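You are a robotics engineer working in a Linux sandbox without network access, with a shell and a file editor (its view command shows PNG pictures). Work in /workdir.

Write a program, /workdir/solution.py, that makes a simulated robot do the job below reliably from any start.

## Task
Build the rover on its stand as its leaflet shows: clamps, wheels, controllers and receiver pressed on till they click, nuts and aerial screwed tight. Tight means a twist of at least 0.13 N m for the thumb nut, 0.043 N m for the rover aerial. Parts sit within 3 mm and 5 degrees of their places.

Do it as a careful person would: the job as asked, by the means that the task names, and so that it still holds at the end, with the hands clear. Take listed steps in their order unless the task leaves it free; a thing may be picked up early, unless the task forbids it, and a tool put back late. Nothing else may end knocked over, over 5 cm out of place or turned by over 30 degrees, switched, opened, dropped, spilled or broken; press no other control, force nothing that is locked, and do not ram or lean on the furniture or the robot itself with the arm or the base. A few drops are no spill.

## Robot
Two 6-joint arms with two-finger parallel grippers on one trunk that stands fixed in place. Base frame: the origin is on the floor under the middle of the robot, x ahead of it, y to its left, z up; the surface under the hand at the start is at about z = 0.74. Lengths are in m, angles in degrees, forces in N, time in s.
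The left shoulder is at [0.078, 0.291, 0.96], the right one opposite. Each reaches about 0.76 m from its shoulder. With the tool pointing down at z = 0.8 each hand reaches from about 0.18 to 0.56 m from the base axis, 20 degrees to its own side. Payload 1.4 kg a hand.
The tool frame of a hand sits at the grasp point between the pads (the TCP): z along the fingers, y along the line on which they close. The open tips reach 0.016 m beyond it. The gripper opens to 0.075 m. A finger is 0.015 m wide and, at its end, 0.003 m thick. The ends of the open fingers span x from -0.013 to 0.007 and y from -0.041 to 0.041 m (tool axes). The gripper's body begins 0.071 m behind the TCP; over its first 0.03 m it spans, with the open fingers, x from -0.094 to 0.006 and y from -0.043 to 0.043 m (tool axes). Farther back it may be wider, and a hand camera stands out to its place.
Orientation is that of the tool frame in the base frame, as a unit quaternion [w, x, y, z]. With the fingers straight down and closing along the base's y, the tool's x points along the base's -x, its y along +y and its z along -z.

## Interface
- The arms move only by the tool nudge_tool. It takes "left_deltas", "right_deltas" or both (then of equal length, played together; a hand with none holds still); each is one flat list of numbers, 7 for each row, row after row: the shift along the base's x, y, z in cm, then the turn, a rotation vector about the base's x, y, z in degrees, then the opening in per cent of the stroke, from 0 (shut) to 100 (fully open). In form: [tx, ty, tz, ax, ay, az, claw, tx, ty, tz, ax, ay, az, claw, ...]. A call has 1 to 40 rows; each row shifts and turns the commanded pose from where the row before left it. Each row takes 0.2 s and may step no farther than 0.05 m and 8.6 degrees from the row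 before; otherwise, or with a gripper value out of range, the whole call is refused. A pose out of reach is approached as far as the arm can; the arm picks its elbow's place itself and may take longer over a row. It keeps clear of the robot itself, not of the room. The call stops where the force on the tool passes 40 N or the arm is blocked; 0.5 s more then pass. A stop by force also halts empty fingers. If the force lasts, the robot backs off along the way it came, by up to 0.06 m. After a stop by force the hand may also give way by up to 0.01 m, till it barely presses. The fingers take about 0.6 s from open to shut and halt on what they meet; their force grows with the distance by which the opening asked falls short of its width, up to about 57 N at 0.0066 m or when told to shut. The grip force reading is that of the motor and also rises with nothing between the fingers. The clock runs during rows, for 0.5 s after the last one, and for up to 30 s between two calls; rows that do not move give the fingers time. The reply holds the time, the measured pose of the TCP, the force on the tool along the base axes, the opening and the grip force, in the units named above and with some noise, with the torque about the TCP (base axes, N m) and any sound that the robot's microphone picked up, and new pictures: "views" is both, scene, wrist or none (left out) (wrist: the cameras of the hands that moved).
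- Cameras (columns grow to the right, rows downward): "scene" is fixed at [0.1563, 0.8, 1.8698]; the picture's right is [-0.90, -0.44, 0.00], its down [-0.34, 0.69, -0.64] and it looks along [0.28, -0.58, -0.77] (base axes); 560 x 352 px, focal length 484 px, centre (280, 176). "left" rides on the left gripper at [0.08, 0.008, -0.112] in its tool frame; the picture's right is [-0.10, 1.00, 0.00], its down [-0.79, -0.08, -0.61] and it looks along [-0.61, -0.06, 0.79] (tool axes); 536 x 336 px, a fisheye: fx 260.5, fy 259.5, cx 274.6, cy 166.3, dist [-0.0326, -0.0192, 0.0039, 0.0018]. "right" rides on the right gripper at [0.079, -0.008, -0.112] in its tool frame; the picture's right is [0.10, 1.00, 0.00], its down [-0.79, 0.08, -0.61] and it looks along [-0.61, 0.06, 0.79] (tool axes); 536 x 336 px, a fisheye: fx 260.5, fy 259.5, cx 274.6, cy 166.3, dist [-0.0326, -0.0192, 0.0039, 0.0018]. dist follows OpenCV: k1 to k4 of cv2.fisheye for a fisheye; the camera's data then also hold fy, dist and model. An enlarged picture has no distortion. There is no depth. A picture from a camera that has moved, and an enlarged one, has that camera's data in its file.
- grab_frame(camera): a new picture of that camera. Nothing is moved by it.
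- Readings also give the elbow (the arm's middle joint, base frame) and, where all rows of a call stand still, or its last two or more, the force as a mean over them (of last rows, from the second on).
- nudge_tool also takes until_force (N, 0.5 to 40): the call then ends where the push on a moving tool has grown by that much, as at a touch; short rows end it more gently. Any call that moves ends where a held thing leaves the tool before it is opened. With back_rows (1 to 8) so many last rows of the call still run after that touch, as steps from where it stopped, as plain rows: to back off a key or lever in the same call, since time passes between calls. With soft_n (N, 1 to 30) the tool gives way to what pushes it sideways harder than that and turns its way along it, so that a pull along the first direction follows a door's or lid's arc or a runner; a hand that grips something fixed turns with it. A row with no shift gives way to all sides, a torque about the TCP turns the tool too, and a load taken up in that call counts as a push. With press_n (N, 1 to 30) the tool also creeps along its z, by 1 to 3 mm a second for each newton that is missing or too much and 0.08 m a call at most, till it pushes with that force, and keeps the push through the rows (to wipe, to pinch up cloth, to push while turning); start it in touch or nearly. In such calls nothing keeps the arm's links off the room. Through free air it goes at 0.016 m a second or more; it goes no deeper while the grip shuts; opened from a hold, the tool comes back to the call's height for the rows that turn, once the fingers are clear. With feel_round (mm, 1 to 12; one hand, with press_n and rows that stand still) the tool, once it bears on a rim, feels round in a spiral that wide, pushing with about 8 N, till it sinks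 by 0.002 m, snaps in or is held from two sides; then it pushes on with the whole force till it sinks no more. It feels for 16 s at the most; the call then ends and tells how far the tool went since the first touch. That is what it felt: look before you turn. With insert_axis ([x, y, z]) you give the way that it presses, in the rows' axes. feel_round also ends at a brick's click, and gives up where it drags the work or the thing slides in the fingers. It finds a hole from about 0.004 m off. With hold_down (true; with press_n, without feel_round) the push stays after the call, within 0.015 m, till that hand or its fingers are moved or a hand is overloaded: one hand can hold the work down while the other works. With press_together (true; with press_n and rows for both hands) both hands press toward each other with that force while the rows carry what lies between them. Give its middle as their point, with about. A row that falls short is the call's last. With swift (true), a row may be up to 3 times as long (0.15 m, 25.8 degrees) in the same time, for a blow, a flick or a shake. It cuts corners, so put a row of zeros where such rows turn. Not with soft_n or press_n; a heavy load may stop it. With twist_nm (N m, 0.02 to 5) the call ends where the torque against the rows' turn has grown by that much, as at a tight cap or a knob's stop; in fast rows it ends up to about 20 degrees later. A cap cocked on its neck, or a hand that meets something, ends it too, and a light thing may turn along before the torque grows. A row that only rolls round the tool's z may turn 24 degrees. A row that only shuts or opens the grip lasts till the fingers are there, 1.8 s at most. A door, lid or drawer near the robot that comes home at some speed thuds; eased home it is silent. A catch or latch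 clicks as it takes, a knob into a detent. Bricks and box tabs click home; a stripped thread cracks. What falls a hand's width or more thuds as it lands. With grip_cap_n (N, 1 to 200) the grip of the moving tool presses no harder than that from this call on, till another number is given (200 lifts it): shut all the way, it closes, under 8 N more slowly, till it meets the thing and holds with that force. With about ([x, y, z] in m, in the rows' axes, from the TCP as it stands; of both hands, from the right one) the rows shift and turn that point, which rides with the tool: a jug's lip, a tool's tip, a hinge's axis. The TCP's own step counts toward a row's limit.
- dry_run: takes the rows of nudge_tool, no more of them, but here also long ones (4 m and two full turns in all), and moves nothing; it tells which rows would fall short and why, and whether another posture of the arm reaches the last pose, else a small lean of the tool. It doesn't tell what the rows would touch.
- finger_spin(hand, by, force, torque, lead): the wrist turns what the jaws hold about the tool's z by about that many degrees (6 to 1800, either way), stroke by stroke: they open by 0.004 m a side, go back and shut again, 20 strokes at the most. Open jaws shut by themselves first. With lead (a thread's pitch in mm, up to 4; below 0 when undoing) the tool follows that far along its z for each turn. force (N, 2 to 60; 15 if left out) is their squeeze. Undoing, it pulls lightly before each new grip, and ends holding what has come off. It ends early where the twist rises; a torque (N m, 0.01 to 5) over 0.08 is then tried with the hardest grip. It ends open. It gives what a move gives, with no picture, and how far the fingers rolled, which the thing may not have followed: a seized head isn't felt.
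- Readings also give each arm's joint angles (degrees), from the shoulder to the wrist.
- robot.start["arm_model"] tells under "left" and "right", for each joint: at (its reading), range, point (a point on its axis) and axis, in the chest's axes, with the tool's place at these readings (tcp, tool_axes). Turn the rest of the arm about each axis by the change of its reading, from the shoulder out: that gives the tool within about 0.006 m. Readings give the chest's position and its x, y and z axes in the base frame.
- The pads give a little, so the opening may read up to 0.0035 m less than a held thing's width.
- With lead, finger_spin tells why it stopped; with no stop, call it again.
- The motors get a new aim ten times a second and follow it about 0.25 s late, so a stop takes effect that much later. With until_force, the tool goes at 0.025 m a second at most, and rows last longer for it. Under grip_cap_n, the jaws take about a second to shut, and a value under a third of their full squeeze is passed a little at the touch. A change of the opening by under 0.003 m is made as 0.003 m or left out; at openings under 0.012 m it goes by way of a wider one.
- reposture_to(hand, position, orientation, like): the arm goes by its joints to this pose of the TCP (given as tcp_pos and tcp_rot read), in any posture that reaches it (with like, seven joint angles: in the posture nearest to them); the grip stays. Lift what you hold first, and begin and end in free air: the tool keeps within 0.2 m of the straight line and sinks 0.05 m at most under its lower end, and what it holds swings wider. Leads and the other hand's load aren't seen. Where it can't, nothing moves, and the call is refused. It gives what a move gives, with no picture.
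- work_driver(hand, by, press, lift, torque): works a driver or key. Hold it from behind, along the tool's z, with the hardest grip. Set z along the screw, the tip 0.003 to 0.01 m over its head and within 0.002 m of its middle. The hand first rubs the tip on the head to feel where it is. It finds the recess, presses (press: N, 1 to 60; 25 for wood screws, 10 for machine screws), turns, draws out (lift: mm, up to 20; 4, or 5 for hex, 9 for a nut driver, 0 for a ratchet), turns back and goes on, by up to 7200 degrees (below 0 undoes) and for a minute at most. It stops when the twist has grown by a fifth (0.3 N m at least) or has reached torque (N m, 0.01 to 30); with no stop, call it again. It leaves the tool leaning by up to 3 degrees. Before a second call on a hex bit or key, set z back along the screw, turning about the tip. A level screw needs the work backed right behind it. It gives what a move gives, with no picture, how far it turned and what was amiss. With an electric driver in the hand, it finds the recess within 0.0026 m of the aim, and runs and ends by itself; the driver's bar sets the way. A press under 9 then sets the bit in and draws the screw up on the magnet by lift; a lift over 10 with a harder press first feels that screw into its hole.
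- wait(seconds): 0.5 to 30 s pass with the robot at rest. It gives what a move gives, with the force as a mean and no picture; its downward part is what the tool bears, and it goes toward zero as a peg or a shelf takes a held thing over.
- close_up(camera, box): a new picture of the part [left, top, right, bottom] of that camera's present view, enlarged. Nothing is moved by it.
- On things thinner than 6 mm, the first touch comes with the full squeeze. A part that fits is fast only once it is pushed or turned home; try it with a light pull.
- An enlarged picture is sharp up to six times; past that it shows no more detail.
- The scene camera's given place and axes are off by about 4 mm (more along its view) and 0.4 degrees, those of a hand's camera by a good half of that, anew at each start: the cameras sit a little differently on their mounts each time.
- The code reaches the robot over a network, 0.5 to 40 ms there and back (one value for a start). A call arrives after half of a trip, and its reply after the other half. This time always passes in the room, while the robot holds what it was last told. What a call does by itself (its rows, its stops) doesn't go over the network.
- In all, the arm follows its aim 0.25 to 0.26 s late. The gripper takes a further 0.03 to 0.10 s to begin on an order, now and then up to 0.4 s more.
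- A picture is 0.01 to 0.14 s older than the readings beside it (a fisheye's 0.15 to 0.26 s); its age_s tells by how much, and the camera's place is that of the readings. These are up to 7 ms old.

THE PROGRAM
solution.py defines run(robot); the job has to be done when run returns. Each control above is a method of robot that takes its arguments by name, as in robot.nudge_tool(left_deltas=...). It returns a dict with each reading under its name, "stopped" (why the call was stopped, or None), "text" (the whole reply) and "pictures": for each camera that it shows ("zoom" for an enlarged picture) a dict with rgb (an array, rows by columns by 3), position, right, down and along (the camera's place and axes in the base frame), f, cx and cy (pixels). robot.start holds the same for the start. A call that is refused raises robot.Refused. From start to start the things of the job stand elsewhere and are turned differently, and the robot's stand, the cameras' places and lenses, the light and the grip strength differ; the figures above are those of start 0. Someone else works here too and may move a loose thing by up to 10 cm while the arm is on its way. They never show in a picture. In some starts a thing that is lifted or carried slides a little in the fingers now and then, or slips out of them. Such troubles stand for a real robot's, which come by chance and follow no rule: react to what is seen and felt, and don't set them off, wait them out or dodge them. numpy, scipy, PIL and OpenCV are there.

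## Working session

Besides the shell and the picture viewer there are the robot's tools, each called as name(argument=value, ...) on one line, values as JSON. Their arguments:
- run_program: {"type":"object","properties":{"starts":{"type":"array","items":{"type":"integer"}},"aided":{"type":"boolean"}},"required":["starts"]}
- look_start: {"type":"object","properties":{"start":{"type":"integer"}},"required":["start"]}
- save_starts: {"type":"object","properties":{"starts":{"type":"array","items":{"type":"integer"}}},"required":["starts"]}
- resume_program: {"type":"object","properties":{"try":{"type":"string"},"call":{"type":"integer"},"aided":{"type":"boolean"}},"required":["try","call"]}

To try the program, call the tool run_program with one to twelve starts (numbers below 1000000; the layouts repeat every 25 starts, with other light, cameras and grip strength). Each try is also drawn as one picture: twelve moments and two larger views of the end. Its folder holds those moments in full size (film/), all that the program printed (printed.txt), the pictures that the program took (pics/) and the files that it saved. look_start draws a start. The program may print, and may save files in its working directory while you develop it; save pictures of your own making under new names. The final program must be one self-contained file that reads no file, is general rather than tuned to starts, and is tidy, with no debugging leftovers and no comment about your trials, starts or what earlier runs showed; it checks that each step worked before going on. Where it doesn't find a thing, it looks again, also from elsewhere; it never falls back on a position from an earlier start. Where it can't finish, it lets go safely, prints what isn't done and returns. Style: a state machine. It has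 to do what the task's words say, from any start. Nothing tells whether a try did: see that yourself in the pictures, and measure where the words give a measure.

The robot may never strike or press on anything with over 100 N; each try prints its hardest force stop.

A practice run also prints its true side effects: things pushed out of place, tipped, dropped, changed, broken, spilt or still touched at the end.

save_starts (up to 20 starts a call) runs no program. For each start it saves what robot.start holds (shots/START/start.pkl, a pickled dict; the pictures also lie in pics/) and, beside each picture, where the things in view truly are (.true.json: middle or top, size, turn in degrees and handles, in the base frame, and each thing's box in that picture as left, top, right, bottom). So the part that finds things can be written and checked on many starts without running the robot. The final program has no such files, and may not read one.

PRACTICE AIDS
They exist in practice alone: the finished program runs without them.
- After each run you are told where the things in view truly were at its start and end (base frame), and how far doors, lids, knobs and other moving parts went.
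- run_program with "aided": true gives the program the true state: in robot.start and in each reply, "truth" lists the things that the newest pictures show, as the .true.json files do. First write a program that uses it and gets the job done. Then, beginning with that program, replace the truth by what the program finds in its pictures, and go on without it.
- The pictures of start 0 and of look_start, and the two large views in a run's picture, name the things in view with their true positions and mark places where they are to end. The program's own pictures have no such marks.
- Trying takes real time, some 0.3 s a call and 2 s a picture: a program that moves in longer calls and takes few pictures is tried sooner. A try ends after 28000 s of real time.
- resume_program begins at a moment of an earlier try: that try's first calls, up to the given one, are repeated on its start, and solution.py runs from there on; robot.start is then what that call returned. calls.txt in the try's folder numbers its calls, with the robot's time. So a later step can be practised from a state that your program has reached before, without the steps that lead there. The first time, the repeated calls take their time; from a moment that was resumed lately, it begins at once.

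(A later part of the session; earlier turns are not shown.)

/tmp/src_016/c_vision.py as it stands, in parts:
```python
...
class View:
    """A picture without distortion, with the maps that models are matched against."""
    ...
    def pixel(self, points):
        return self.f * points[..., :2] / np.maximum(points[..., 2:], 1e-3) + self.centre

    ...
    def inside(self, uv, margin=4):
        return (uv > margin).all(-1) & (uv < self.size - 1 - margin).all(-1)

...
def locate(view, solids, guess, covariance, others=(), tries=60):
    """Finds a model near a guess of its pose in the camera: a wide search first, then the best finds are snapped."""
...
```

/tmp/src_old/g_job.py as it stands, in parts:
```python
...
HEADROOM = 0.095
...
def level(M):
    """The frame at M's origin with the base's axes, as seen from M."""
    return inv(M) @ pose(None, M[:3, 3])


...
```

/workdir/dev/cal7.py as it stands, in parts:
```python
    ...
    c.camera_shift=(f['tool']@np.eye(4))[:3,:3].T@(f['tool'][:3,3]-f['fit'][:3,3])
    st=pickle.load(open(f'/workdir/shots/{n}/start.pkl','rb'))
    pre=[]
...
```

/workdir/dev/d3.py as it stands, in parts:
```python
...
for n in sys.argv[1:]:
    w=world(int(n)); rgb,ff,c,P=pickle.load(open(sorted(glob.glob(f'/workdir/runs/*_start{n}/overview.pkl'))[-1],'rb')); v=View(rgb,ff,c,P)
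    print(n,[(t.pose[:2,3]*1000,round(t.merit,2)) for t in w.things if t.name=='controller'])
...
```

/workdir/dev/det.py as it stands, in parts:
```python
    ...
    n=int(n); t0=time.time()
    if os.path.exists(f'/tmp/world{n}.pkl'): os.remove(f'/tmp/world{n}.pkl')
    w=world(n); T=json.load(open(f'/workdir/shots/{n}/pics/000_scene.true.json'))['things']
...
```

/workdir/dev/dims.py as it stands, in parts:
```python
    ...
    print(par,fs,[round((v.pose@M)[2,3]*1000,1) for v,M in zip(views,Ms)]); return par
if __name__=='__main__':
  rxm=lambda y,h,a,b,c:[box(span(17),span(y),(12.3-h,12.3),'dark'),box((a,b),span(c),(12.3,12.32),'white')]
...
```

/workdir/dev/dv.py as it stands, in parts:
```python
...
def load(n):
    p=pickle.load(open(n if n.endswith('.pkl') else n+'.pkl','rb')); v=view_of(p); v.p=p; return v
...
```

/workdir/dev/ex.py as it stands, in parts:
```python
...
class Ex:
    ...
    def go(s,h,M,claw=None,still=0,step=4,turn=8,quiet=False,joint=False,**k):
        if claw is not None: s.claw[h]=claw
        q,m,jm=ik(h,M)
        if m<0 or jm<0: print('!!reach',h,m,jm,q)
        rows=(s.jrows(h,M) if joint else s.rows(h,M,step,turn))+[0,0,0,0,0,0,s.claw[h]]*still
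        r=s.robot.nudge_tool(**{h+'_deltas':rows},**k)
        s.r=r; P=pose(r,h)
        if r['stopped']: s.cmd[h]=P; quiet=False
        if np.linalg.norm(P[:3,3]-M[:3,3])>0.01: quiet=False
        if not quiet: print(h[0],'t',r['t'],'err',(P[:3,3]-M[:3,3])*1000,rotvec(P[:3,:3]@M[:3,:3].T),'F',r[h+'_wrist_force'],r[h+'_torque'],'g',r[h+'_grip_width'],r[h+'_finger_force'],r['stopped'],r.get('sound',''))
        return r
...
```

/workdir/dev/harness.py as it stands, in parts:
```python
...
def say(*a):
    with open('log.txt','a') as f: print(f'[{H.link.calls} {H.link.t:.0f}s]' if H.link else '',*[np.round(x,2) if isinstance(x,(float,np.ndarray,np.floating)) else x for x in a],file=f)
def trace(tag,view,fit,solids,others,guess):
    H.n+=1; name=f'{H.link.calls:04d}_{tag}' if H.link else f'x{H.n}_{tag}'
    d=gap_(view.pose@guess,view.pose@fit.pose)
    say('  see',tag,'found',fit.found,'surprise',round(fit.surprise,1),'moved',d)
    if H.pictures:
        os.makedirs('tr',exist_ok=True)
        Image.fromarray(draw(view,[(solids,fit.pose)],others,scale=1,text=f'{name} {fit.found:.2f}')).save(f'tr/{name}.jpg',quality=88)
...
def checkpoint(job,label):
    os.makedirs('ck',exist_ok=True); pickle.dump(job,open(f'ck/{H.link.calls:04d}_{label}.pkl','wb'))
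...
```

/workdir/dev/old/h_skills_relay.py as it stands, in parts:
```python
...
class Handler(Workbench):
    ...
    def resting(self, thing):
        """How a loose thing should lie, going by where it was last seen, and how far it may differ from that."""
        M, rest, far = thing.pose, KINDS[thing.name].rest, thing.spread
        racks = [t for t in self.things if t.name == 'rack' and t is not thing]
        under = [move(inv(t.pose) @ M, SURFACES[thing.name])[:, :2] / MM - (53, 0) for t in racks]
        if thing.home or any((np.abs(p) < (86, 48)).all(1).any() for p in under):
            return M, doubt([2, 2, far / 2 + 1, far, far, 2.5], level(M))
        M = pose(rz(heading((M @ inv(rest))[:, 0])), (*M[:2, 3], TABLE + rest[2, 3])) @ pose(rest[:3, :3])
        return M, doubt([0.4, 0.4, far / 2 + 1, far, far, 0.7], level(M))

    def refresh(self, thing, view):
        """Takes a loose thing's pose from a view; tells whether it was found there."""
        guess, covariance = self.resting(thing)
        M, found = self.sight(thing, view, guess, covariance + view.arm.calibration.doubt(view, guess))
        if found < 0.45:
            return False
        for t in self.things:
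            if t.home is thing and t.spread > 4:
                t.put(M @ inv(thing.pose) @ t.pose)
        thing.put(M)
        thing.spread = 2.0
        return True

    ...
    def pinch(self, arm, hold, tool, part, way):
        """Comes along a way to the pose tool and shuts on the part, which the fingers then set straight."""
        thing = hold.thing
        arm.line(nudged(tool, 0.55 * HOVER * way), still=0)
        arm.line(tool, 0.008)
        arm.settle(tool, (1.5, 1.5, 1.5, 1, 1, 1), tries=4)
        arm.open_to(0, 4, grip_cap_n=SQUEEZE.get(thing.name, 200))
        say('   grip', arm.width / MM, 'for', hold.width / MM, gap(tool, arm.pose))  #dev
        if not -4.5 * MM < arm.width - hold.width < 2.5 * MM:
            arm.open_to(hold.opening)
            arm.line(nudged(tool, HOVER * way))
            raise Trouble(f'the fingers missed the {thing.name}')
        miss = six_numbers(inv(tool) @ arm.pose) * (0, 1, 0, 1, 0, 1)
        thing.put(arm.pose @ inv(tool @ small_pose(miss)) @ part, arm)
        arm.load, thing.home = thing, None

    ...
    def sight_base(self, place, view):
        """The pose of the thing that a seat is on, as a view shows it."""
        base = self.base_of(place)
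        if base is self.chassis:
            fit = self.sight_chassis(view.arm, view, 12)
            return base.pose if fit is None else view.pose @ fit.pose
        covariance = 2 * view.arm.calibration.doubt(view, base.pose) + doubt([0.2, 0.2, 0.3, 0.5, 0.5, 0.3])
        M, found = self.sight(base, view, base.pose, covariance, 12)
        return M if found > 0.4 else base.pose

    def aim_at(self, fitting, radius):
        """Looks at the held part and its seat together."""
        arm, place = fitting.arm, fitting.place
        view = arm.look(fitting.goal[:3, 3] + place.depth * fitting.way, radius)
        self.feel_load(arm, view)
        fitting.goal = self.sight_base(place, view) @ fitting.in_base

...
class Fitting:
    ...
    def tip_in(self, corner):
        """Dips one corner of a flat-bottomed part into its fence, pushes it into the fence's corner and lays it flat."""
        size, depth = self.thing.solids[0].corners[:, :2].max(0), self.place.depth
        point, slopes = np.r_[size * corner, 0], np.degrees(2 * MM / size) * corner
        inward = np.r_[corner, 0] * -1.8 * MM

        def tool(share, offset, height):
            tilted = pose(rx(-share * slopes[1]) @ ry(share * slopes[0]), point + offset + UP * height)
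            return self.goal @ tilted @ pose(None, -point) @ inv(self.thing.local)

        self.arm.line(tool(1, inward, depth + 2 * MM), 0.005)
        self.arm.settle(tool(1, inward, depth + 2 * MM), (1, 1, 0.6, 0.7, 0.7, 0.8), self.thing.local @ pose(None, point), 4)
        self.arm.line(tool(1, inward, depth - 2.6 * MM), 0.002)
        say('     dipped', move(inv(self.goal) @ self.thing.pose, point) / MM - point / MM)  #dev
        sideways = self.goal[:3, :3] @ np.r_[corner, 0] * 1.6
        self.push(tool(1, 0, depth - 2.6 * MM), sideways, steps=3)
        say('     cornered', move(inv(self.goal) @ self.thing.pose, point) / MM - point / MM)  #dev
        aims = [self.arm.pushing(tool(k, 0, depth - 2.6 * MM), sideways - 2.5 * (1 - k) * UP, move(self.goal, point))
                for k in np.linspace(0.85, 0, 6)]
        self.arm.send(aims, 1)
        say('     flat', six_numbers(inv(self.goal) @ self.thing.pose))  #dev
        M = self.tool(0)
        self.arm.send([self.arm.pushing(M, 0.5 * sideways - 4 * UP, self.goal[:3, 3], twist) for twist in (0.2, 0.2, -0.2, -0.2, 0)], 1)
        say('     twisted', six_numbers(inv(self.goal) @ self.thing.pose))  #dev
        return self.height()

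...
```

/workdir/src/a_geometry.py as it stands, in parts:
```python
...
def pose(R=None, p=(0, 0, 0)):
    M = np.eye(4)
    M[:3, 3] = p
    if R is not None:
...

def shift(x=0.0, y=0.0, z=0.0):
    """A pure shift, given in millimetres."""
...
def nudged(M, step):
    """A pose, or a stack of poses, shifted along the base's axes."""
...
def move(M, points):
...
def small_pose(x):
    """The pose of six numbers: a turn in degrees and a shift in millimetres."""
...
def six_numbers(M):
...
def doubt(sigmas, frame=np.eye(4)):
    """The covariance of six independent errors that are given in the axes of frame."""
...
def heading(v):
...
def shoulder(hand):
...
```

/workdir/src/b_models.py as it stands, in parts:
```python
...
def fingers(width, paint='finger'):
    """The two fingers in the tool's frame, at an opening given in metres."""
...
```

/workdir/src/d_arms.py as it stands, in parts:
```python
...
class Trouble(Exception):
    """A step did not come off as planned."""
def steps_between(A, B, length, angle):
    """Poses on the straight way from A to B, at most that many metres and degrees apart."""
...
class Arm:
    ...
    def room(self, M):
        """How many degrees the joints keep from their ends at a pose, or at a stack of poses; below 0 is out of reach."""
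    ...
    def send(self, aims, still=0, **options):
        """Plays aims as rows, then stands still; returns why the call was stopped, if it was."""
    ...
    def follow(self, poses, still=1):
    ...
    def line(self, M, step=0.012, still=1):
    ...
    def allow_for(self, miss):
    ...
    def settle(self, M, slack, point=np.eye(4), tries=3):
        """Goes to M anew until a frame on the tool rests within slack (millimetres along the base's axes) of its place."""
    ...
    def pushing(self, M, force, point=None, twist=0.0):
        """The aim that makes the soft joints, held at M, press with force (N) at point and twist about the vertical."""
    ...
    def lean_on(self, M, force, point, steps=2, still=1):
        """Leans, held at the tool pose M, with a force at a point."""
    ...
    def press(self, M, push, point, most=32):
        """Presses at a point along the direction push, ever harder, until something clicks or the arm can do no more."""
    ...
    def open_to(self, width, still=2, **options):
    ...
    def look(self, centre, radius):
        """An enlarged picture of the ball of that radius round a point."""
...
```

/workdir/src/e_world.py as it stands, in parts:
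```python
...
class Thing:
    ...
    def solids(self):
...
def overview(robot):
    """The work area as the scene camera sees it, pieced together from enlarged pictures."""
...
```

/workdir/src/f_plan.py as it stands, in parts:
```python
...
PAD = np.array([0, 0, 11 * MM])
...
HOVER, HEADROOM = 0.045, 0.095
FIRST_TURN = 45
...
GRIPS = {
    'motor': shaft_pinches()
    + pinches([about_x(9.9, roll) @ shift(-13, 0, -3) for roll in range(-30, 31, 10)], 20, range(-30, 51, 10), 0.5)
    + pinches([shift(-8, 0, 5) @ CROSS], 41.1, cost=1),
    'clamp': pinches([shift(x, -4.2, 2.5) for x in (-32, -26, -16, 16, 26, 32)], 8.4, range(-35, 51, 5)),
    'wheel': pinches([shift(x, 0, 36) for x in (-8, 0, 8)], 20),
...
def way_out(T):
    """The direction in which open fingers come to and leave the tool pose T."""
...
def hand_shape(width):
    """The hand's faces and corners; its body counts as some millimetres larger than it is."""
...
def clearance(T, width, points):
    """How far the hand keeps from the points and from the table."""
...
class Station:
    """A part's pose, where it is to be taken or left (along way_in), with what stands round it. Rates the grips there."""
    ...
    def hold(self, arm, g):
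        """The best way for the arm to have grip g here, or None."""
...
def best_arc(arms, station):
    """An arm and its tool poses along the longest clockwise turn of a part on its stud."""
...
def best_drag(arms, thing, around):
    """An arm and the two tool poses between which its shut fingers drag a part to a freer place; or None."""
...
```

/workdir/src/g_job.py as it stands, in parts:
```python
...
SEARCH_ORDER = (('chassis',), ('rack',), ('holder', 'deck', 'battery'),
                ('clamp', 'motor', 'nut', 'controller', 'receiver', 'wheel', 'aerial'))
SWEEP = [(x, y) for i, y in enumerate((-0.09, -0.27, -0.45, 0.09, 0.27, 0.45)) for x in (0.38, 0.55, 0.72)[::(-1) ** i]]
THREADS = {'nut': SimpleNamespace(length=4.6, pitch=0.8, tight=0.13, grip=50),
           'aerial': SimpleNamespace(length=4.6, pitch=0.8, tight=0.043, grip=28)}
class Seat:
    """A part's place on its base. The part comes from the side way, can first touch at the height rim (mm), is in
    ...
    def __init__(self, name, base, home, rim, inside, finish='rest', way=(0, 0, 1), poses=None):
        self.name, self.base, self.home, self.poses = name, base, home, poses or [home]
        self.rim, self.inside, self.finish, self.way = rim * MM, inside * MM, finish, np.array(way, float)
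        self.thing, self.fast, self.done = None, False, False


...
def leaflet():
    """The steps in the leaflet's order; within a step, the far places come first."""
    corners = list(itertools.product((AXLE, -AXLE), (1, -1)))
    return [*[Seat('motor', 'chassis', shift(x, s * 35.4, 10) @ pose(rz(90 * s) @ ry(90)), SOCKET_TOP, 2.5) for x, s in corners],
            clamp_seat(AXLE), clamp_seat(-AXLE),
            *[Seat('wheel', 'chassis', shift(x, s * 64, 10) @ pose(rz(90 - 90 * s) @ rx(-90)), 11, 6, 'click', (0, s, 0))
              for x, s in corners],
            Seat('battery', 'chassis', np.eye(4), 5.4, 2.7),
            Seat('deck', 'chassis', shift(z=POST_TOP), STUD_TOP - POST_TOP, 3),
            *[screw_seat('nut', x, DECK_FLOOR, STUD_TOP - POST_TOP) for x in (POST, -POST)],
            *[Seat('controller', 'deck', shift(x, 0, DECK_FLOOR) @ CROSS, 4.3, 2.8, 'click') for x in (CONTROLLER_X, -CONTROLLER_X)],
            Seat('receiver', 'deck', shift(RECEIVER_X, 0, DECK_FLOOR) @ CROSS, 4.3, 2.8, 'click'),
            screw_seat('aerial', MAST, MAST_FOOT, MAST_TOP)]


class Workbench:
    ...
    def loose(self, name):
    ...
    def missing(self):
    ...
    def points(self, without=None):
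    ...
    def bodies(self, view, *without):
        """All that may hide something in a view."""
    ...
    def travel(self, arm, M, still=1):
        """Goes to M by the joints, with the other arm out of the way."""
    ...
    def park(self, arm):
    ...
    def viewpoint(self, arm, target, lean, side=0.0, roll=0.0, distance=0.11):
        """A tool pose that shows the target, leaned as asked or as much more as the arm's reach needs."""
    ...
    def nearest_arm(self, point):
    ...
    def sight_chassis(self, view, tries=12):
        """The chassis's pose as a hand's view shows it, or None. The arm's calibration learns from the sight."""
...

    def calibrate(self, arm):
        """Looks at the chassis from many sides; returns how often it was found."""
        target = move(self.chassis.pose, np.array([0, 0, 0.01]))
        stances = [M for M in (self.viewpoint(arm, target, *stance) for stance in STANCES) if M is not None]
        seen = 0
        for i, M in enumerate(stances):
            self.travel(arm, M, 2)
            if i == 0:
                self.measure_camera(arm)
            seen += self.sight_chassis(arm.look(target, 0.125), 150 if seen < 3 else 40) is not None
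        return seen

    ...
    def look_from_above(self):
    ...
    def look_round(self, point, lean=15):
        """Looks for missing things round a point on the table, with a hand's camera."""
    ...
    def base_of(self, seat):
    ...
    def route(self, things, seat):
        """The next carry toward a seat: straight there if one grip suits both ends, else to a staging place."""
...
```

```bash
cd /workdir/src; python - <<'E'
def sub(f,a,b,n=1):
    s=open(f).read(); assert a in s,(f,a); open(f,'w').write(s.replace(a,b,n))
sub('g_job.py',"""        self.thing, self.fast, self.done = None, False, False
""","""        self.sway = ((0,), (0,))
        self.thing, self.fast, self.done = None, False, False


def motor_seat(x, side):
    \"\"\"A motor comes down a little too far out, to pass the socket, and then moves in, to pass the wall.\"\"\"
    seat = Seat('motor', 'chassis', shift(x, side * 35.4, 10) @ pose(rz(90 * side) @ ry(90)), SOCKET_TOP, 2.5)
    seat.sway = ((16.5, 18.5), (-0.6, 1.4))
    return seat
""")
sub('g_job.py',"""[*[Seat('motor', 'chassis', shift(x, s * 35.4, 10) @ pose(rz(90 * s) @ ry(90)), SOCKET_TOP, 2.5) for x, s in corners],
            clamp_seat""","""[*[motor_seat(x, s) for x, s in corners], clamp_seat""")
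E
cat > h_skills.py <<'E'
from g_job import *  #dev


# ---------------------------------------------------------------- handling parts

SQUEEZE = {'aerial': 25, 'nut': 25}
FENCED = ('battery', 'controller', 'receiver')


def size_of(thing):
    return np.linalg.norm(SURFACES[thing.name], axis=1).max()


class Fitting:
    """The moves that bring a held part into its seat: goal is its pose there, way the side from which it comes."""

    def __init__(self, arm, seat, goal, base):
        self.arm, self.seat, self.thing, self.goal = arm, seat, arm.load, goal
        self.in_base, self.way = inv(base) @ goal, base[:3, :3] @ seat.way
        self.misses, self.offset = 0, np.zeros(3)

    def part(self, height):
        return nudged(self.goal @ shift(z=np.interp(height / MM, *self.seat.sway)), height * self.way + self.offset)

    def tool(self, height):
        return self.part(height) @ inv(self.thing.local)

    def height(self):
        return (self.thing.pose - self.goal)[:3, 3] @ self.way

    def aside(self):
        return (self.thing.pose - self.part(self.height()))[:3, 3]

    def hover(self, height):
        self.arm.line(self.tool(height), 0.004, 0)
        self.arm.settle(self.tool(height), 0.7 + 1.5 * np.abs(self.way), self.thing.local)

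    def push(self, force):
        self.arm.lean_on(self.arm.pose, -force * self.way, self.thing.pose[:3, 3], still=0)

    def advance(self):
        """Moves the part in until it is home or stuck."""
        while self.height() > MM:
            target = max(self.height() - 7 * MM, -2.5 * MM)
            self.arm.follow([self.tool(h) for h in np.linspace(self.height(), target, 5)[1:]], 0)
            say('     advance', self.height() / MM, self.aside() / MM)  #dev
            if self.height() > target + 3.5 * MM:
                self.push(3)
                say('     pushed ', self.height() / MM, self.aside() / MM)  #dev
                if self.height() > target + 3.5 * MM:
                    return

    def peck(self, tries):
        """Sets the part in. Where it meets a rim, it is lifted and set down anew, ever farther round the aim."""
        for _ in range(tries):
            self.hover(min(self.height(), self.seat.rim) + 3.5 * MM)
            self.advance()
            if self.height() < self.seat.inside:
                return
            self.arm.allow_for(-self.aside())
            self.misses += 1
            across = np.linalg.svd(self.way[None])[2][1:]
            self.offset = np.clip(0.25 * (self.misses - 2), 0, 1.3) * MM * rz(137 * self.misses)[:2, 0] @ across

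    def tip_in(self, corner):
        """Dips one corner of a flat-bottomed part into its fence, pushes it into the fence's corner and lays it flat."""
        arm, rim, size = self.arm, self.seat.rim, self.thing.solids[0].corners[:, :2].max(0)
        point, slopes, outward = np.r_[size * corner, 0], np.degrees(2 * MM / size) * corner, np.r_[corner, 0]

        def tool(share, inset, height):
            tilted = pose(rx(-share * slopes[1]) @ ry(share * slopes[0]), point - inset * outward + UP * height)
            return self.goal @ tilted @ pose(None, -point) @ inv(self.thing.local)

        arm.line(nudged(arm.pose, UP * max(rim + 2 * MM - self.height(), 0)), still=0)
        arm.line(tool(1, 1.8 * MM, rim + 2 * MM), 0.005, 0)
        arm.settle(tool(1, 1.8 * MM, rim + 2 * MM), (1, 1, 1.3), self.thing.local @ pose(None, point))
        arm.line(tool(1, 1.8 * MM, rim - 3.5 * MM), 0.002, 0)
        say('     dipped', move(inv(self.goal) @ self.thing.pose, point) / MM - point / MM)  #dev
        sideways, at = self.goal[:3, :3] @ outward * 1.3, move(self.goal, point)
        arm.lean_on(tool(1, 0, rim - 3 * MM), sideways, at, steps=3, still=0)
        say('     cornered', move(inv(self.goal) @ self.thing.pose, point) / MM - point / MM)  #dev
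        arm.send([arm.pushing(tool(k, 0, rim - 3 * MM), sideways - 2.5 * (1 - k) * UP, at) for k in np.linspace(0.85, 0, 6)])
        say('     flat', six_numbers(inv(self.goal) @ self.thing.pose))  #dev
        arm.send([arm.pushing(self.tool(0), 0.5 * sideways - 3.5 * UP, self.goal[:3, 3], twist)
                  for twist in (0.2, 0.2, -0.2, -0.2, 0)])
        say('     twisted', six_numbers(inv(self.goal) @ self.thing.pose))  #dev

    def corners(self):
        """The part's corners, those farthest from the hand first."""
        toward = (self.goal[:3, :3].T @ self.arm.pose[:3, 2])[:2]
        return sorted(np.array([(1, 1), (1, -1), (-1, 1), (-1, -1)]), key=lambda corner: -corner @ toward)

    def start_thread(self):
        """Gives a threaded part its first clockwise turn, so that it stays on its stud."""
        axis, start = pose(None, self.thing.pose[:3, 3]), self.arm.pose
        self.arm.follow([nudged(axis @ pose(rz(-a)) @ inv(axis) @ start, -2.5 * MM * UP) for a in range(5, FIRST_TURN + 1, 5)])


class Handler(Workbench):
    """Takes parts, lays them down, fits and fastens them."""

    def sight(self, thing, view, guess, covariance, tries=30):
        """A thing's pose as a view shows it near a guess, and the share of its edges that was found."""
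        others, guess = self.bodies(view, thing), inv(view.pose) @ guess
        fit = locate(view, thing.solids, guess, covariance, others, tries)
        trace(thing.name, view, fit, thing.solids, others, guess)  #dev
        return view.pose @ fit.pose, fit.found

    def resting(self, thing):
        """How a loose thing should lie, going by where it was last seen, and how far it may differ from that."""
        M, rest, far = thing.pose, thing.rest, thing.spread
        racks = [t for t in self.things if t.name == 'rack' and t is not thing]
        under = [move(inv(t.pose) @ M, SURFACES[thing.name])[:, :2] / MM - (53, 0) for t in racks]
        if rest is None or any((np.abs(p) < (86, 48)).all(1).any() for p in under):
            return M, doubt([2, 2, far / 2 + 1, far, far, 2.5], level(M))
        M = pose(rz(heading((M @ inv(rest))[:, 0])), (*M[:2, 3], TABLE + rest[2, 3])) @ pose(rest[:3, :3])
        return M, doubt([0.4, 0.4, far / 2 + 1, far, far, 0.7], level(M))

    def refresh(self, thing, view):
        """Takes a loose thing's pose from a view; tells whether it was found there."""
        guess, covariance = self.resting(thing)
        M, found = self.sight(thing, view, guess, covariance + view.arm.calibration.doubt(view, guess))
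        if found < 0.45:
            return False
        for t in self.things:
            if t.home is thing and t.spread > 4:
                t.put(M @ inv(thing.pose) @ t.pose)
        thing.put(M)
        thing.spread = 2.0
        return True

    def inspect(self, arm, thing, tool=None):
        """Looks at a part and its neighbours, from the side that the hand will come from; tells whether it is there."""
        M = None if tool is None else nudged(tool, -0.09 * tool[:3, 2])
        if M is not None:
            M[2, 3] += max(0, TABLE + HEADROOM - move(M, hand_shape(STROKE)[2])[:, 2].min())
        if M is None or arm.room(M) < 2:
            M = self.viewpoint(arm, thing.pose[:3, 3], 25)
        if M is None:
            return False
        arm.claw = 100.0
        self.travel(arm, M, 2)
        view = arm.look(thing.pose[:3, 3], 0.11)
        for t in self.things:
            if t.parent is None and t not in (self.chassis, thing) and t.spread > 4 \
                    and view.inside(view.pixel(move(inv(view.pose), t.pose[:3, 3])), 30):
                self.refresh(t, view)
        return self.refresh(thing, view)

    def take(self, arm, hold):
        """Picks a part up; tells whether it was still there."""
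        thing, way = hold.thing, way_out(hold.tool)
        tool_in_part, likeness = inv(thing.pose) @ hold.tool, inv(thing.pose) @ hold.part
        arm.claw = 100 * hold.opening / STROKE
        above = nudged(hold.tool, HOVER * way)
        if np.abs(gap(arm.pose, above)[:3]).max() > 25 or np.abs(gap(arm.pose, above)[3:5]).max() > 90:
            self.travel(arm, above, 0)
        else:
            arm.line(nudged(above, UP * 0.01), 0.025, 0)
        arm.line(nudged(hold.tool, 0.7 * HOVER * way), still=2)
        if not self.refresh(thing, arm.look(thing.pose[:3, 3], size_of(thing) + 0.02)):
            return False
        self.pinch(arm, hold, thing.pose @ tool_in_part, thing.pose @ likeness, way)
        arm.line(nudged(arm.pose, UP * 0.015), 0.005, 0)
        arm.line(nudged(arm.pose, UP * 0.03), still=2)
        self.feel_load(arm.look(thing.pose[:3, 3], size_of(thing) + 0.01))
        return True

    def pinch(self, arm, hold, tool, part, way):
        """Comes along a way to the pose tool and shuts on the part, which the fingers then set straight."""
        thing = hold.thing
        arm.follow([nudged(tool, k * HOVER * way) for k in (0.55, 0.55, 0.4, 0.25, 0.1, 0)], 0)
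        arm.settle(tool, (1.2, 1.2, 1.3), tries=4)
        arm.open_to(0, 4, grip_cap_n=SQUEEZE.get(thing.name, 200))
        say('   grip', arm.width / MM, 'for', hold.width / MM, gap(tool, arm.pose))  #dev
        if not -3 * MM < arm.width - hold.width < 4 * MM:
            thing.spread = 5.0
            raise Trouble(f'the fingers missed the {thing.name}')
        miss = six_numbers(inv(tool) @ arm.pose) * (0, 1, 0, 1, 0, 1)
        thing.put(arm.pose @ inv(tool @ small_pose(miss)) @ part, arm)
        arm.load = thing

    def feel_load(self, view):
        """Takes from a hand's view how its part sits in the fingers."""
        arm, thing = view.arm, view.arm.load
        at = inv(thing.local) @ pose(None, PAD)
        best = self.sight(thing, view, thing.pose, doubt([0.7, 3, 0.7, 1, 0.5, 1], at), 15)
        if best[1] < 0.55:
            best = max(best, self.sight(thing, view, thing.pose, doubt([2, 10, 2, 4, 1, 4], at), 50), key=lambda b: b[1])
        if best[1] > 0.35:
            thing.put(best[0], arm)

    def let_go(self, arm, opening, parent=None):
        thing, arm.load = arm.load, None
        thing.put(thing.pose, parent)
        arm.line(arm.pose, still=0)
        arm.open_to(opening, 2)
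        arm.follow([nudged(arm.pose, d * MM * way_out(arm.pose)) for d in (3, 7, 12, 20, 32, 45)], 2)

    def lay_down(self, arm, hold):
        thing = arm.load
        self.travel(arm, nudged(hold.part @ inv(thing.local), UP * 0.04), 2)
        self.feel_load(arm.look(thing.pose[:3, 3], size_of(thing) + 0.01))
        tool = hold.part @ inv(thing.local)
        arm.line(nudged(tool, UP * 0.014), still=0)
        arm.line(nudged(tool, -UP * 3 * MM), 0.005)
        self.let_go(arm, hold.opening)
        thing.spread = 4.0

    def drag(self, thing):
        """Drags a part that no grip can reach to a nearer or freer place."""
        plan = best_drag(self.arms, thing, self.points(thing))
        if plan is None:
            raise Trouble(f'the {thing.name} is out of reach')
        arm, start, end = plan
        arm.claw = 0.0
        self.travel(arm, nudged(start, UP * 0.025), 2)
        before = thing.pose
        if self.refresh(thing, arm.look(thing.pose[:3, 3], size_of(thing) + 0.03)):
            start = nudged(start, (thing.pose - before)[:3, 3])
            arm.line(nudged(start, -UP * MM), 0.008)
            arm.send([arm.pushing(M, -3 * UP, move(M, PAD)) for M in [start] * 2 + steps_between(start, end, 0.006, 5)], 1)
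            say('   dragged', gap(start, arm.pose), gap(start, end))  #dev
            thing.put(nudged(thing.pose, (arm.pose - start)[:3, 3] * (1, 1, 0)))
            arm.line(nudged(arm.pose, UP * 0.03), 0.006)

    # ------------------------------------------------------------ fitting and fastening

    def sight_base(self, seat, view):
        """The pose of the thing that a seat is on, as a view shows it."""
        base, chassis = self.base_of(seat), self.sight_chassis(view)
        if chassis is None:
            return base.pose
        if base is self.chassis:
            return chassis
        M, found = self.sight(base, view, chassis @ base.local, doubt([0.15, 0.15, 0.3, 0.4, 0.4, 0.3]), 3)
        return M if found > 0.5 else chassis @ base.local

    def aim(self, fitting, radius):
        """Looks at the held part and its seat together."""
        arm = fitting.arm
        view = arm.look(fitting.goal[:3, 3] + fitting.seat.rim * fitting.way, radius)
        self.feel_load(view)
        fitting.goal = self.sight_base(fitting.seat, view) @ fitting.in_base
        tool = fitting.goal @ inv(fitting.thing.local)
        say('   aim', fitting.height() / MM, fitting.aside() / MM, 'room', arm.room(tool), clearance(tool, arm.width + MM, self.points()) / MM)  #dev
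        if fitting.height() > fitting.seat.inside and (arm.room(tool) < -2 or clearance(tool, arm.width + MM, self.points()) < -2 * MM):
            raise Trouble(f'the {fitting.thing.name} sits badly in the fingers')

    def insert(self, fitting):
        """Brings the held part before its seat and sets it in."""
        arm, seat, radius = fitting.arm, fitting.seat, 0.025 + size_of(fitting.thing)
        self.travel(arm, nudged(fitting.tool(seat.rim + 0.012), 0.02 * UP), 2)
        self.aim(fitting, 0.11)
        arm.line(fitting.tool(seat.rim + 0.006), 0.008, 2)
        self.aim(fitting, radius)
        for attempt in range(6):
            if seat.name in FENCED and attempt % 3 < 2:
                fitting.tip_in(fitting.corners()[attempt % 3])
            else:
                fitting.peck(3)
            fitting.push(1)
            arm.send([], 1)
            self.aim(fitting, radius)
            if arm.clicked or fitting.height() < seat.inside:
                return
        raise Trouble(f'the {seat.name} does not go into its seat')

    def misfit(self, seat, arm):
        """Looks at a part in its seat. Returns how proud it stands (mm), how far aside (mm) and how far it leans."""
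        thing, base = seat.thing, self.base_of(seat)
        view = arm.look(thing.pose[:3, 3], 0.03 + size_of(thing))
        seen = self.sight_base(seat, view) @ inv(base.pose)
        guesses = [(seen @ thing.pose, [3, 3, 2, 1.5, 1.5, 2.5], 20), (seen @ thing.pose, [8, 8, 8, 5, 5, 5], 60)]
        for guess, sigmas, tries in guesses:
            M, found = self.sight(thing, view, guess, doubt(sigmas, level(guess)), tries)
            if found > 0.5:
                thing.put(inv(seen) @ M, self.chassis)
                M = inv(base.pose) @ thing.pose
                off = (M - seat.home)[:3, 3] / MM
                say('   MISFIT', seat.name, off, np.degrees(np.arccos(min(M[:3, 2] @ seat.home[:3, 2], 1))))  #dev
                return off @ seat.way, np.linalg.norm(np.cross(off, seat.way)), np.degrees(np.arccos(min(M[:3, 2] @ seat.home[:3, 2], 1)))
        return None

    def poke(self, seat, force):
        """Presses a part home with the shut fingers; returns the arm that did it."""
        thing, base = seat.thing, self.base_of(seat).pose
        way, home = base[:3, :3] @ seat.way, base @ seat.home
        point = home[:3, 3] + way * (move(pose(home[:3, :3]), SURFACES[thing.name]) @ way).max()
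        proud = max((thing.pose - home)[:3, 3] @ way, 0)
        arm, tool = poke(self.arms, point, -way, self.points(thing)) or (None, None)
        if arm is None:
            raise Trouble(f'there is no room to press on the {thing.name}')
        arm.claw, arm.clicked = 0.0, False
        self.travel(arm, nudged(tool, way * (proud + 0.015) + UP * 0.02), 2)
        seen = self.sight_base(seat, arm.look(point, 0.1)) @ inv(base)
        tool, point = seen @ tool, move(seen, point)
        arm.line(nudged(tool, way * (proud + 0.004)), 0.006, 0)
        arm.settle(nudged(tool, way * (proud + 0.004)), (1.5, 1.5, 1.5))
        arm.line(tool, 0.003, 0)
        arm.press(tool, -way, point, force)
        arm.line(nudged(tool, way * 0.015), 0.004, 0)
        arm.claw = 70.0
        arm.line(nudged(tool, way * 0.02 + UP * 0.025), still=2)
        thing.put(home, self.chassis)
        return arm

    def stroke(self, arm, path, width, grip, **options):
        """Grips a threaded part, turns it along a path of tool poses and goes back with open fingers.
        Returns the share of the path that the part was held through, and why the turn was stopped, if it was."""
        arm.settle(path[0], (1.5, 1.5, 1.8), tries=2)
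        arm.open_to(0, 1, grip_cap_n=grip)
        held, at = abs(arm.width - width) < 3 * MM, gap(path[0], arm.pose)
        stopped = arm.send(arm.led([nudged(M, -UP * (2 + grip / 15) * MM) for M in path[1:]]), **options) if held else None
        k = int(np.argmin([abs(gap(arm.pose, M)[2]) for M in path]))
        say('   stroke grip', grip, 'w', arm.width / MM, arm.reply[arm.hand + '_finger_force'], 'at', at[3:], 'end', k, len(path), gap(path[k], arm.pose), 'T', arm.torque, stopped)  #dev
        arm.open_to(width + 0.008, 1)
        arm.follow(path[k::-1], 0)
        return k / (len(path) - 1), stopped

    def screw(self, seat):
        """Runs a threaded part down with a light grip, and tightens it with one that slips before the thread strips."""
        thread, base, width = THREADS[seat.name], self.base_of(seat).pose, GRIPS[seat.name][0].width
        arm, tools = best_arc(self.arms, Station(seat.name, base @ seat.home, self.points(seat.thing), UP))
        if len(tools) < 3:
            raise Trouble(f'there is no room to turn the {seat.name}')
        height = np.clip((seat.thing.pose - base @ seat.home)[2, 3], 0, thread.length * MM)
        arm.claw = 100 * (width + 0.008) / STROKE
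        self.travel(arm, nudged(tools[0], UP * height + 0.035 * way_out(tools[0])), 2)
        tools = self.sight_base(seat, arm.look(seat.thing.pose[:3, 3], 0.1)) @ inv(base) @ tools
        path = [tools[0]] + [M for A, B in zip(tools, tools[1:]) for M in steps_between(A, B, 1, 8)]
        arm.line(nudged(path[0], UP * height), 0.008, 0)
        say('   ARC', arm.hand, len(tools), np.degrees(np.arccos(-tools[0][2, 2])), height / MM)  #dev
        sweep, left, resisted = 15 * (len(tools) - 1), height / MM / thread.pitch * 360, 0
        while left > -900 and resisted < 2:
            here = [nudged(M, UP * max(left, 0) / 360 * thread.pitch * MM) for M in path]
            if left > 400:
                share, stopped = self.stroke(arm, here, width, 10)
            else:
                share, stopped = self.stroke(arm, here, width, thread.grip, twist_nm=1.15 * thread.tight)
                resisted = resisted + 1 if stopped and 'left the tool' not in stopped else 0
            left -= max(share * sweep, 15)
            say('     left', left); self.spy(seat, arm)  #dev
        arm.follow([nudged(arm.pose, d * MM * way_out(arm.pose)) for d in (5, 12, 20, 32, 45)], 2)
        seat.thing.put(base @ seat.home, self.chassis)
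        return arm, resisted == 2

    def spy(self, seat, arm):  #dev
        pass  #dev
E
cat > i_machine.py <<'E'
from h_skills import *  #dev


# ---------------------------------------------------------------- the state machine

MOST_STATES_A_STEP = 60


class Builder(Handler):
    """Each state is a method that does one stage of the work and returns the name of the next state."""

    def __init__(self, robot):
        super().__init__(robot)
        self.seats, self.state, self.visits = leaflet(), 'survey', 0
        self.seat = self.carry = self.fitting = self.watcher = self.chosen = self.last_seen = None
        self.fastenings = 0

    def run(self):
        while self.state != 'end':
            self.visits += 1
            if self.visits == MOST_STATES_A_STEP:
                self.state = 'finish'
            say('STATE', self.state, self.seat and self.seats.index(self.seat), self.seat and self.seat.name); checkpoint(self, self.state)  #dev
            try:
                self.state = getattr(self, 'do_' + self.state)()
            except (Trouble, self.robot.Refused) as trouble:
                say('TROUBLE', trouble)  #dev
                print(f'Setback: {trouble}')
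                self.state = 'recover' if self.visits < MOST_STATES_A_STEP else 'end'
        undone = [seat.name for seat in self.seats if not seat.done]
        print('Not done: ' + ', '.join(undone) if undone else 'The rover is built.')

    def forget(self, thing):
        self.things.remove(thing)
        self.last_seen, self.chosen = thing.pose[:3, 3], None
        if thing.home in self.things and not any(t.home is thing.home for t in self.loose(thing.name)):
            self.things.remove(thing.home)
        return 'search'

    def do_survey(self):
        self.look_from_above()
        if not self.frame:
            self.look_from_above()
        return 'calibrate' if self.frame else 'finish'

    def do_calibrate(self):
        for arm in self.arms:
            if len(arm.calibration.sights) < 4 and self.calibrate(arm) < 4 and self.calibrate(arm) < 2:
                return 'finish'
        self.sweep(KINDS)
        return 'choose'

    def do_choose(self):
        self.seat = next((seat for seat in self.seats if not seat.done), None)
        self.visits, self.fastenings, self.chosen = 0, 0, None
        return 'plan' if self.seat else 'finish'

    def do_search(self):
        name = self.seat.name
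        if self.last_seen is not None:
            self.look_round(self.last_seen)
        if name in self.missing():
            self.look_from_above()
        self.sweep([name])
        self.last_seen = None
        return 'plan' if self.loose(name) else 'finish'

    def do_plan(self):
        parts = self.loose(self.seat.name)
        if not parts:
            return 'search'
        self.carry = self.chosen and self.route([self.chosen], self.seat) or self.route(parts, self.seat)
        if not self.carry:
            self.chosen = min(parts, key=lambda t: np.linalg.norm(t.pose[:3, 3] - shoulder(self.nearest_arm(t.pose[:3, 3]).hand)))
            return 'drag'
        thing, inspected = self.carry.take.thing, self.carry.take.thing is self.chosen
        say('   ROUTE', self.carry.arm.hand, self.carry.take.width / MM, 'staged' if self.carry.staged else '', self.carry.cost, thing.pose[:3, 3] / MM)  #dev
        self.chosen = thing
        return 'take' if inspected and thing.spread < 3 else 'inspect'

    def do_inspect(self):
        return 'plan' if self.inspect(self.carry.arm, self.chosen, self.carry.take.tool) else self.forget(self.chosen)

    def do_drag(self):
        if self.chosen.spread > 3:
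            return 'plan' if self.inspect(self.nearest_arm(self.chosen.pose[:3, 3]), self.chosen) else self.forget(self.chosen)
        self.drag(self.chosen)
        return self.forget(self.chosen)

    def do_take(self):
        if not self.take(self.carry.arm, self.carry.take):
            return self.forget(self.chosen)
        return 'stage' if self.carry.staged else 'fit'

    def do_stage(self):
        self.lay_down(self.carry.arm, self.carry.leave)
        self.chosen.home, self.chosen.rest = None, KINDS[self.chosen.name].rests[0]
        return 'plan'

    def do_fit(self):
        arm, seat = self.carry.arm, self.seat
        self.fitting = fitting = Fitting(arm, seat, self.carry.leave.part, self.base_of(seat).pose)
        arm.clicked = False
        self.insert(fitting)
        if seat.finish == 'click' and not arm.clicked:
            arm.press(arm.pose, -fitting.way, fitting.thing.pose[:3, 3])
        if seat.finish == 'screw':
            fitting.start_thread()
        seat.thing, seat.fast, self.watcher, self.fitting = arm.load, arm.clicked or seat.finish == 'rest', arm, None
        self.let_go(arm, self.carry.leave.opening, self.chassis)
        return 'check'

    def do_check(self):
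        seat, thing = self.seat, self.seat.thing
        misfit = self.misfit(seat, self.watcher)
        for arm, side in itertools.product(self.arms, (0, 30, -30)):
            M = None if misfit else self.viewpoint(arm, thing.pose[:3, 3], 30, side)
            if M is not None:
                self.travel(arm, M, 2)
                misfit = self.misfit(seat, arm)
        if not misfit:
            seat.thing = None
            return self.forget(thing)
        proud, aside, lean = misfit
        if seat.fast and abs(proud) < 2.4 and aside < 2.6 and lean < 4.5:
            seat.done = True
            self.frame += [thing] if thing.name == 'deck' else []
            return 'choose'
        if proud < 14 and aside < 6 and self.fastenings < 3:
            return 'fasten'
        if seat.fast and seat.finish != 'rest':
            return 'finish'
        thing.put(thing.pose)
        thing.home, thing.rest, seat.thing, self.chosen, self.fastenings = None, None, None, thing, 0
        return 'plan'

    def do_fasten(self):
        seat = self.seat
        self.fastenings += 1
        if seat.finish == 'screw':
            self.watcher, seat.fast = self.screw(seat)
        else:
            self.watcher = self.poke(seat, 4 if seat.finish == 'rest' else 32)
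            seat.fast |= self.watcher.clicked
        return 'check'

    def do_recover(self):
        """Frees the hands: a part that is still held goes back to where it was taken, or to its staging place."""
        if not self.seat:
            return 'survey'
        arm, fitting, self.fitting = self.carry and self.carry.arm, self.fitting, None
        if arm and arm.load:
            thing = arm.load
            arm.send([], 3)
            if arm.width < 0.55 * self.carry.take.width:
                thing.put(thing.pose)
                arm.load, thing.home = None, None
                self.back_off()
                return self.forget(thing)
            if fitting and fitting.height() < self.seat.rim + 0.004:
                arm.line(nudged(arm.pose, fitting.way * (self.seat.rim + 0.006 - fitting.height())), 0.005)
            if self.carry.staged:
                return 'stage'
            self.lay_down(arm, self.carry.take)
        else:
            self.back_off()
        return 'check' if self.seat.thing else 'plan'

    def back_off(self):
        for arm in self.arms:
            if arm.pose[2, 3] < TABLE + 0.12 and not arm.load:
                arm.open_to(min(arm.width + 0.008, STROKE))
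                arm.line(nudged(arm.pose, HOVER * way_out(arm.pose)), 0.008, 2)

    def do_finish(self):
        for arm in self.arms:
            if arm.load:
                self.lay_down(arm, self.carry.leave if self.carry.staged else self.carry.take)
        self.back_off()
        for arm in self.arms:
            self.park(arm)
        return 'end'


def run(robot):
    Builder(robot).run()
E
cd ../dev; cat > plan.py <<'E'
from harness import *
from i_machine import *
import g_job
builtins.say=lambda *a:None
class Fake:
    def __init__(s,n): s.start=pickle.load(open(f'/workdir/shots/{n}/start.pkl','rb'))
def world(n):
    f=f'/tmp/world{n}.pkl'
    if os.path.exists(f): return pickle.load(open(f,'rb'))
    w=Builder(Fake(n)); w.park=lambda a:None
    rgb,ff,c,P=pickle.load(open(sorted(glob.glob(f'/workdir/runs/*_start{n}/overview.pkl'))[-1],'rb'))
    g_job.overview=lambda r:View(rgb,ff,c,P); builtins.keep=lambda *a:None
    t0=time.time(); w.look_from_above(); print('survey',time.time()-t0,w.missing()); del w.park; w.robot=None
    for a in w.arms: a.robot=None
    pickle.dump(w,open(f,'wb')); return w
def desc(T): return f"lean{np.degrees(np.arccos(-T[2,2])):3.0f} az{heading(T[:,2]):4.0f}"
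if __name__=='__main__':
  for n in sys.argv[1:]:
    w=world(int(n)); print('start',n,w.chassis.pose[:2,3]*1000)
    for p in leaflet()[:int(os.environ.get('UPTO',99))]:
        t0=time.time(); line=''; ts=w.loose(p.name)
        if not ts: print(p.name,'missing'); continue
        for k in range(4):
            c=w.route(ts,p)
            if c is None:
                t=ts[0]; d=best_drag(w.arms,t,w.points(t)); line+=f' DRAG{t.pose[:2,3]*1000}'
                if d is None: line+=' NONE'; break
                t.put(nudged(t.pose,(d[2]-d[1])[:3,3])); line+=f' {d[0].hand[0]} {desc(d[1])} {(d[2]-d[1])[:2,3]*1000}'; continue
            t=c.take.thing; ts=[t]
            line+=f" | {c.arm.hand[0]} w{c.take.width*1000:.0f} {desc(c.take.tool)} > {desc(c.leave.tool)} {'stage' if c.staged else 'fit'} {c.cost:.1f}"
            t.put(c.leave.part); t.home=None; t.rest=KINDS[t.name].rests[0]
            if not c.staged: break
        t.put(w.base_of(p).pose@p.home,w.chassis)
        if p.name=='deck': w.frame.append(t)
        if p.finish in('poke','click'):
            way=w.chassis.pose[:3,:3]@p.way; pt=t.pose[:3,3]+way*(move(pose(t.pose[:3,:3]),SURFACES[t.name])@way).max()
            k=poke(w.arms,pt,-way,w.points(t)); line+=' poke '+(f'{k[0].hand[0]} {desc(k[1])} {110/np.linalg.norm(gap(k[1],k[0].pushing(k[1],-20*way,pt))[3:])*20:.0f}N' if k else 'NONE')
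            if c and p.finish=='click': line+=f" hand {110/np.linalg.norm(gap(c.leave.tool,c.arm.pushing(c.leave.tool,-20*way,t.pose[:3,3]))[3:])*20:.0f}N"
        if p.finish=='screw':
            a,T=best_arc(w.arms,Station(p.name,t.pose,w.points(t),UP)); line+=f' arc {a and a.hand[0]} {15*len(T)-15} {len(T) and desc(T[0])}'
        print(f'{p.name:10s}{time.time()-t0:4.1f}s',line,flush=True)
E
rm /tmp/world*.pkl; export OMP_NUM_THREADS=1 OPENBLAS_NUM_THREADS=1; (python plan.py 2 3 4 5 > /tmp/p1.txt 2>&1 &) ; python plan.py 8 9 10 > /tmp/p2.txt 2>&1; sleep 20; cat /tmp/p1.txt /tmp/p2.txt
```

```text
survey 18.557061195373535 []
start 2 [589.63 -81.44]
motor      2.2s  | r w5 lean 31 az  28 > lean 61 az -12 fit 1.7
motor      1.5s  | r w5 lean 35 az  51 > lean 36 az  59 fit 1.1
motor      0.7s  | l w5 lean 31 az -64 > lean 31 az -73 fit 0.3
motor      0.4s  | l w5 lean 10 az -29 > lean 80 az  -0 fit 0.6
clamp      3.1s  | l w8 lean 35 az  76 > lean 80 az -36 fit 0.8 poke r lean 40 az  45 13N
clamp      0.4s  | r w8 lean 30 az -44 > lean 83 az -30 fit 0.4 poke r lean 20 az  30 22N
wheel      0.3s  | l w20 lean 50 az  -2 > lean 50 az  -0 fit 1.5 poke l lean 70 az -60 19N hand 12N
wheel      0.6s  | r w20 lean 35 az   1 > lean 35 az  -0 fit 1.1 poke r lean 50 az  60 16N hand 13N
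wheel      0.4s  | l w20 lean 30 az  -2 > lean 30 az  -0 fit 1.0 poke l lean 50 az -90 20N hand 13N
wheel      0.5s  | r w20 lean 15 az   0 > lean 15 az  -0 fit 0.8 poke r lean 50 az  90 22N hand 16N
battery    0.1s  | r w35 lean 35 az -30 > lean 35 az  -0 fit 0.2
deck       1.7s  | r w52 lean 40 az -22 > lean 40 az  -0 fit 4.0
nut        0.3s  | r w20 lean 40 az -87 > lean 40 az  45 fit 0.3 arc r 105 lean 50 az  75
nut        0.1s  | l w20 lean 40 az -51 > lean 40 az -15 fit 0.3 arc r 135 lean 30 az  90
controller 0.9s  | l w20 lean 45 az -44 > lean 45 az-100 stage 1.0 | r w27 lean 35 az -10 > lean 35 az  -0 fit 0.3 poke r lean 30 az  15 16N hand 15N
controller 0.4s  | r w20 lean 50 az -31 > lean 50 az  90 fit 1.2 poke r lean 30 az  30 17N hand 18N
receiver   0.4s  | l w22 lean 50 az -74 > lean 50 az -90 fit 1.6 poke r lean 20 az  30 23N hand 15N
aerial     0.9s  | l w12 lean 20 az  11 > lean 20 az -75 stage 0.5 | r w12 lean 50 az  60 > lean 50 az  45 fit 0.4 arc r 75 lean 50 az  60
survey 20.877712965011597 []
start 3 [543.77  35.81]
motor      0.5s  | l w5 lean 32 az -71 > lean 31 az -74 fit 0.4
motor      1.2s  | r w5 lean 36 az  30 > lean 36 az  59 fit 1.2
motor      0.1s  | l w5 lean 20 az -97 > lean 20 az -90 fit 0.1
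motor      0.0s  | r w5 lean 20 az  82 > lean 20 az  90 fit 0.1
clamp     33.0s  | r w8 lean 46 az  83 > lean 45 az -40 stage 3.1 | r w8 lean 35 az -40 > lean 80 az  35 fit 0.9 poke l lean 40 az -45 13N
clamp      1.1s  | l w8 lean  5 az  20 > lean 80 az  -5 fit 0.7 poke l lean 20 az -45 23N
wheel      0.8s  | l w20 lean 30 az  23 > lean 30 az  -0 fit 1.0 poke l lean 50 az -75 18N hand 14N
wheel      0.6s  | r w20 lean 35 az  -2 > lean 35 az  -0 fit 1.1 poke r lean 70 az  75 25N hand 13N
wheel      0.4s  | l w20 lean 25 az  23 > lean 25 az  -0 fit 1.0 poke l lean 60 az -90 27N hand 16N
wheel      0.4s  | r w20 lean 15 az  -1 > lean 15 az  -0 fit 0.9 poke r lean 50 az  90 22N hand 15N
battery    1.5s  | r w35 lean 35 az  91 > lean 35 az  -0 fit 1.4
deck       0.1s  | r w52 lean 34 az -65 > lean 35 az  -0 fit 0.7
nut        0.3s  | l w20 lean 35 az -97 > lean 35 az  -0 fit 0.2 arc l 120 lean 55 az  30
nut        0.1s  | r w20 lean 35 az  -4 > lean 35 az  75 fit 0.2 arc l 150 lean 15 az  45
controller 1.1s  | r w27 lean 45 az  55 > lean 45 az  -0 fit 0.6 poke l lean 30 az -30 17N hand 14N
controller 3.2s  | l w27 lean 50 az-100 > lean 50 az  -0 fit 1.4 poke l lean 20 az -30 22N hand 14N
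receiver   0.2s  | l w34 lean 10 az -12 > lean 10 az  -0 fit 1.3 poke l lean 20 az -30 24N hand 29N
aerial     0.4s  | l w12 lean 45 az  65 > lean 45 az  -0 fit 0.3 arc l 90 lean 50 az  15
survey 14.959432363510132 []
start 4 [553.98  19.26]
motor      0.9s  | l w5 lean 31 az -75 > lean 31 az -73 fit 0.8
motor      1.2s  | r w5 lean 35 az  33 > lean 36 az  59 fit 1.2
motor      0.3s  | l w5 lean 20 az -72 > lean 20 az -90 fit 0.1
motor      0.3s  | r w5 lean 20 az  83 > lean 20 az  90 fit 0.2
clamp      3.6s  | r w8 lean 30 az  87 > lean 79 az  31 fit 1.4 poke l lean 40 az -45 13N
clamp      1.0s  | l w8 lean 40 az  27 > lean 40 az-100 stage 1.0 | r w8 lean 15 az  80 > lean 81 az  15 fit 0.2 poke l lean 20 az -30 22N
wheel      0.5s  | l w20 lean 35 az   3 > lean 35 az   0 fit 1.1 poke l lean 60 az -60 18N hand 13N
wheel      0.4s  | r w20 lean 35 az  -0 > lean 35 az   0 fit 1.1 poke r lean 60 az  75 19N hand 13N
wheel      0.4s  | l w20 lean 15 az   4 > lean 15 az   0 fit 0.8 poke l lean 50 az -90 23N hand 16N
wheel      0.3s  | r w20 lean 15 az   0 > lean 15 az   0 fit 0.9 poke r lean 60 az  90 25N hand 15N
battery    0.1s  | l w35 lean 35 az -31 > lean 35 az   0 fit 0.2
deck       0.1s  | r w52 lean 35 az  -7 > lean 35 az   0 fit 0.7
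nut        0.2s  | r w20 lean 45 az -61 > lean 45 az  60 fit 0.3 arc l 105 lean 55 az  30
nut        0.1s  | l w20 lean 19 az -82 > lean 20 az -15 fit 0.2 arc l 150 lean 45 az  45
controller 0.4s  | r w27 lean 45 az  29 > lean 45 az   0 fit 0.5 poke l lean 30 az -30 16N hand 13N
controller 0.2s  | r w27 lean 30 az  14 > lean 30 az   0 fit 1.1 poke l lean 30 az -30 17N hand 17N
receiver   0.2s  | l w34 lean 15 az  44 > lean 15 az   0 fit 0.9 poke l lean 20 az -30 23N hand 25N
aerial     0.3s  | l w12 lean 50 az  80 > lean 50 az   0 fit 0.4 arc l 75 lean 50 az  15
survey 20.674399852752686 []
start 8 [ 599.51 -111.41]
motor      2.2s  | r w5 lean 36 az   7 > lean 36 az  36 fit 2.8
motor      2.0s  | r w5 lean 20 az  23 > lean 20 az  -0 fit 1.4
motor      0.8s  | r w5 lean 29 az -86 > lean 30 az  90 fit 0.5
motor      3.2s  | l w5 lean 36 az  -6 > lean 62 az -67 stage 3.1 | r w5 lean 20 az   0 > lean 20 az  90 fit 0.1
clamp      8.0s  | r w8 lean 15 az  -7 > lean 15 az  40 stage 1.1 | l w8 lean 35 az  40 > lean 80 az -36 fit 0.8 poke r lean 50 az  45 12N
clamp      0.3s  | r w8 lean  5 az-168 > lean 80 az  -5 fit 0.5 poke r lean 20 az  30 22N
wheel      0.1s  | l w20 lean 55 az   1 > lean 55 az  -0 fit 2.3 poke l lean 60 az -60 15N hand 11N
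wheel      0.7s  | r w20 lean 35 az   3 > lean 35 az  -0 fit 1.1 poke r lean 70 az  60 21N hand 14N
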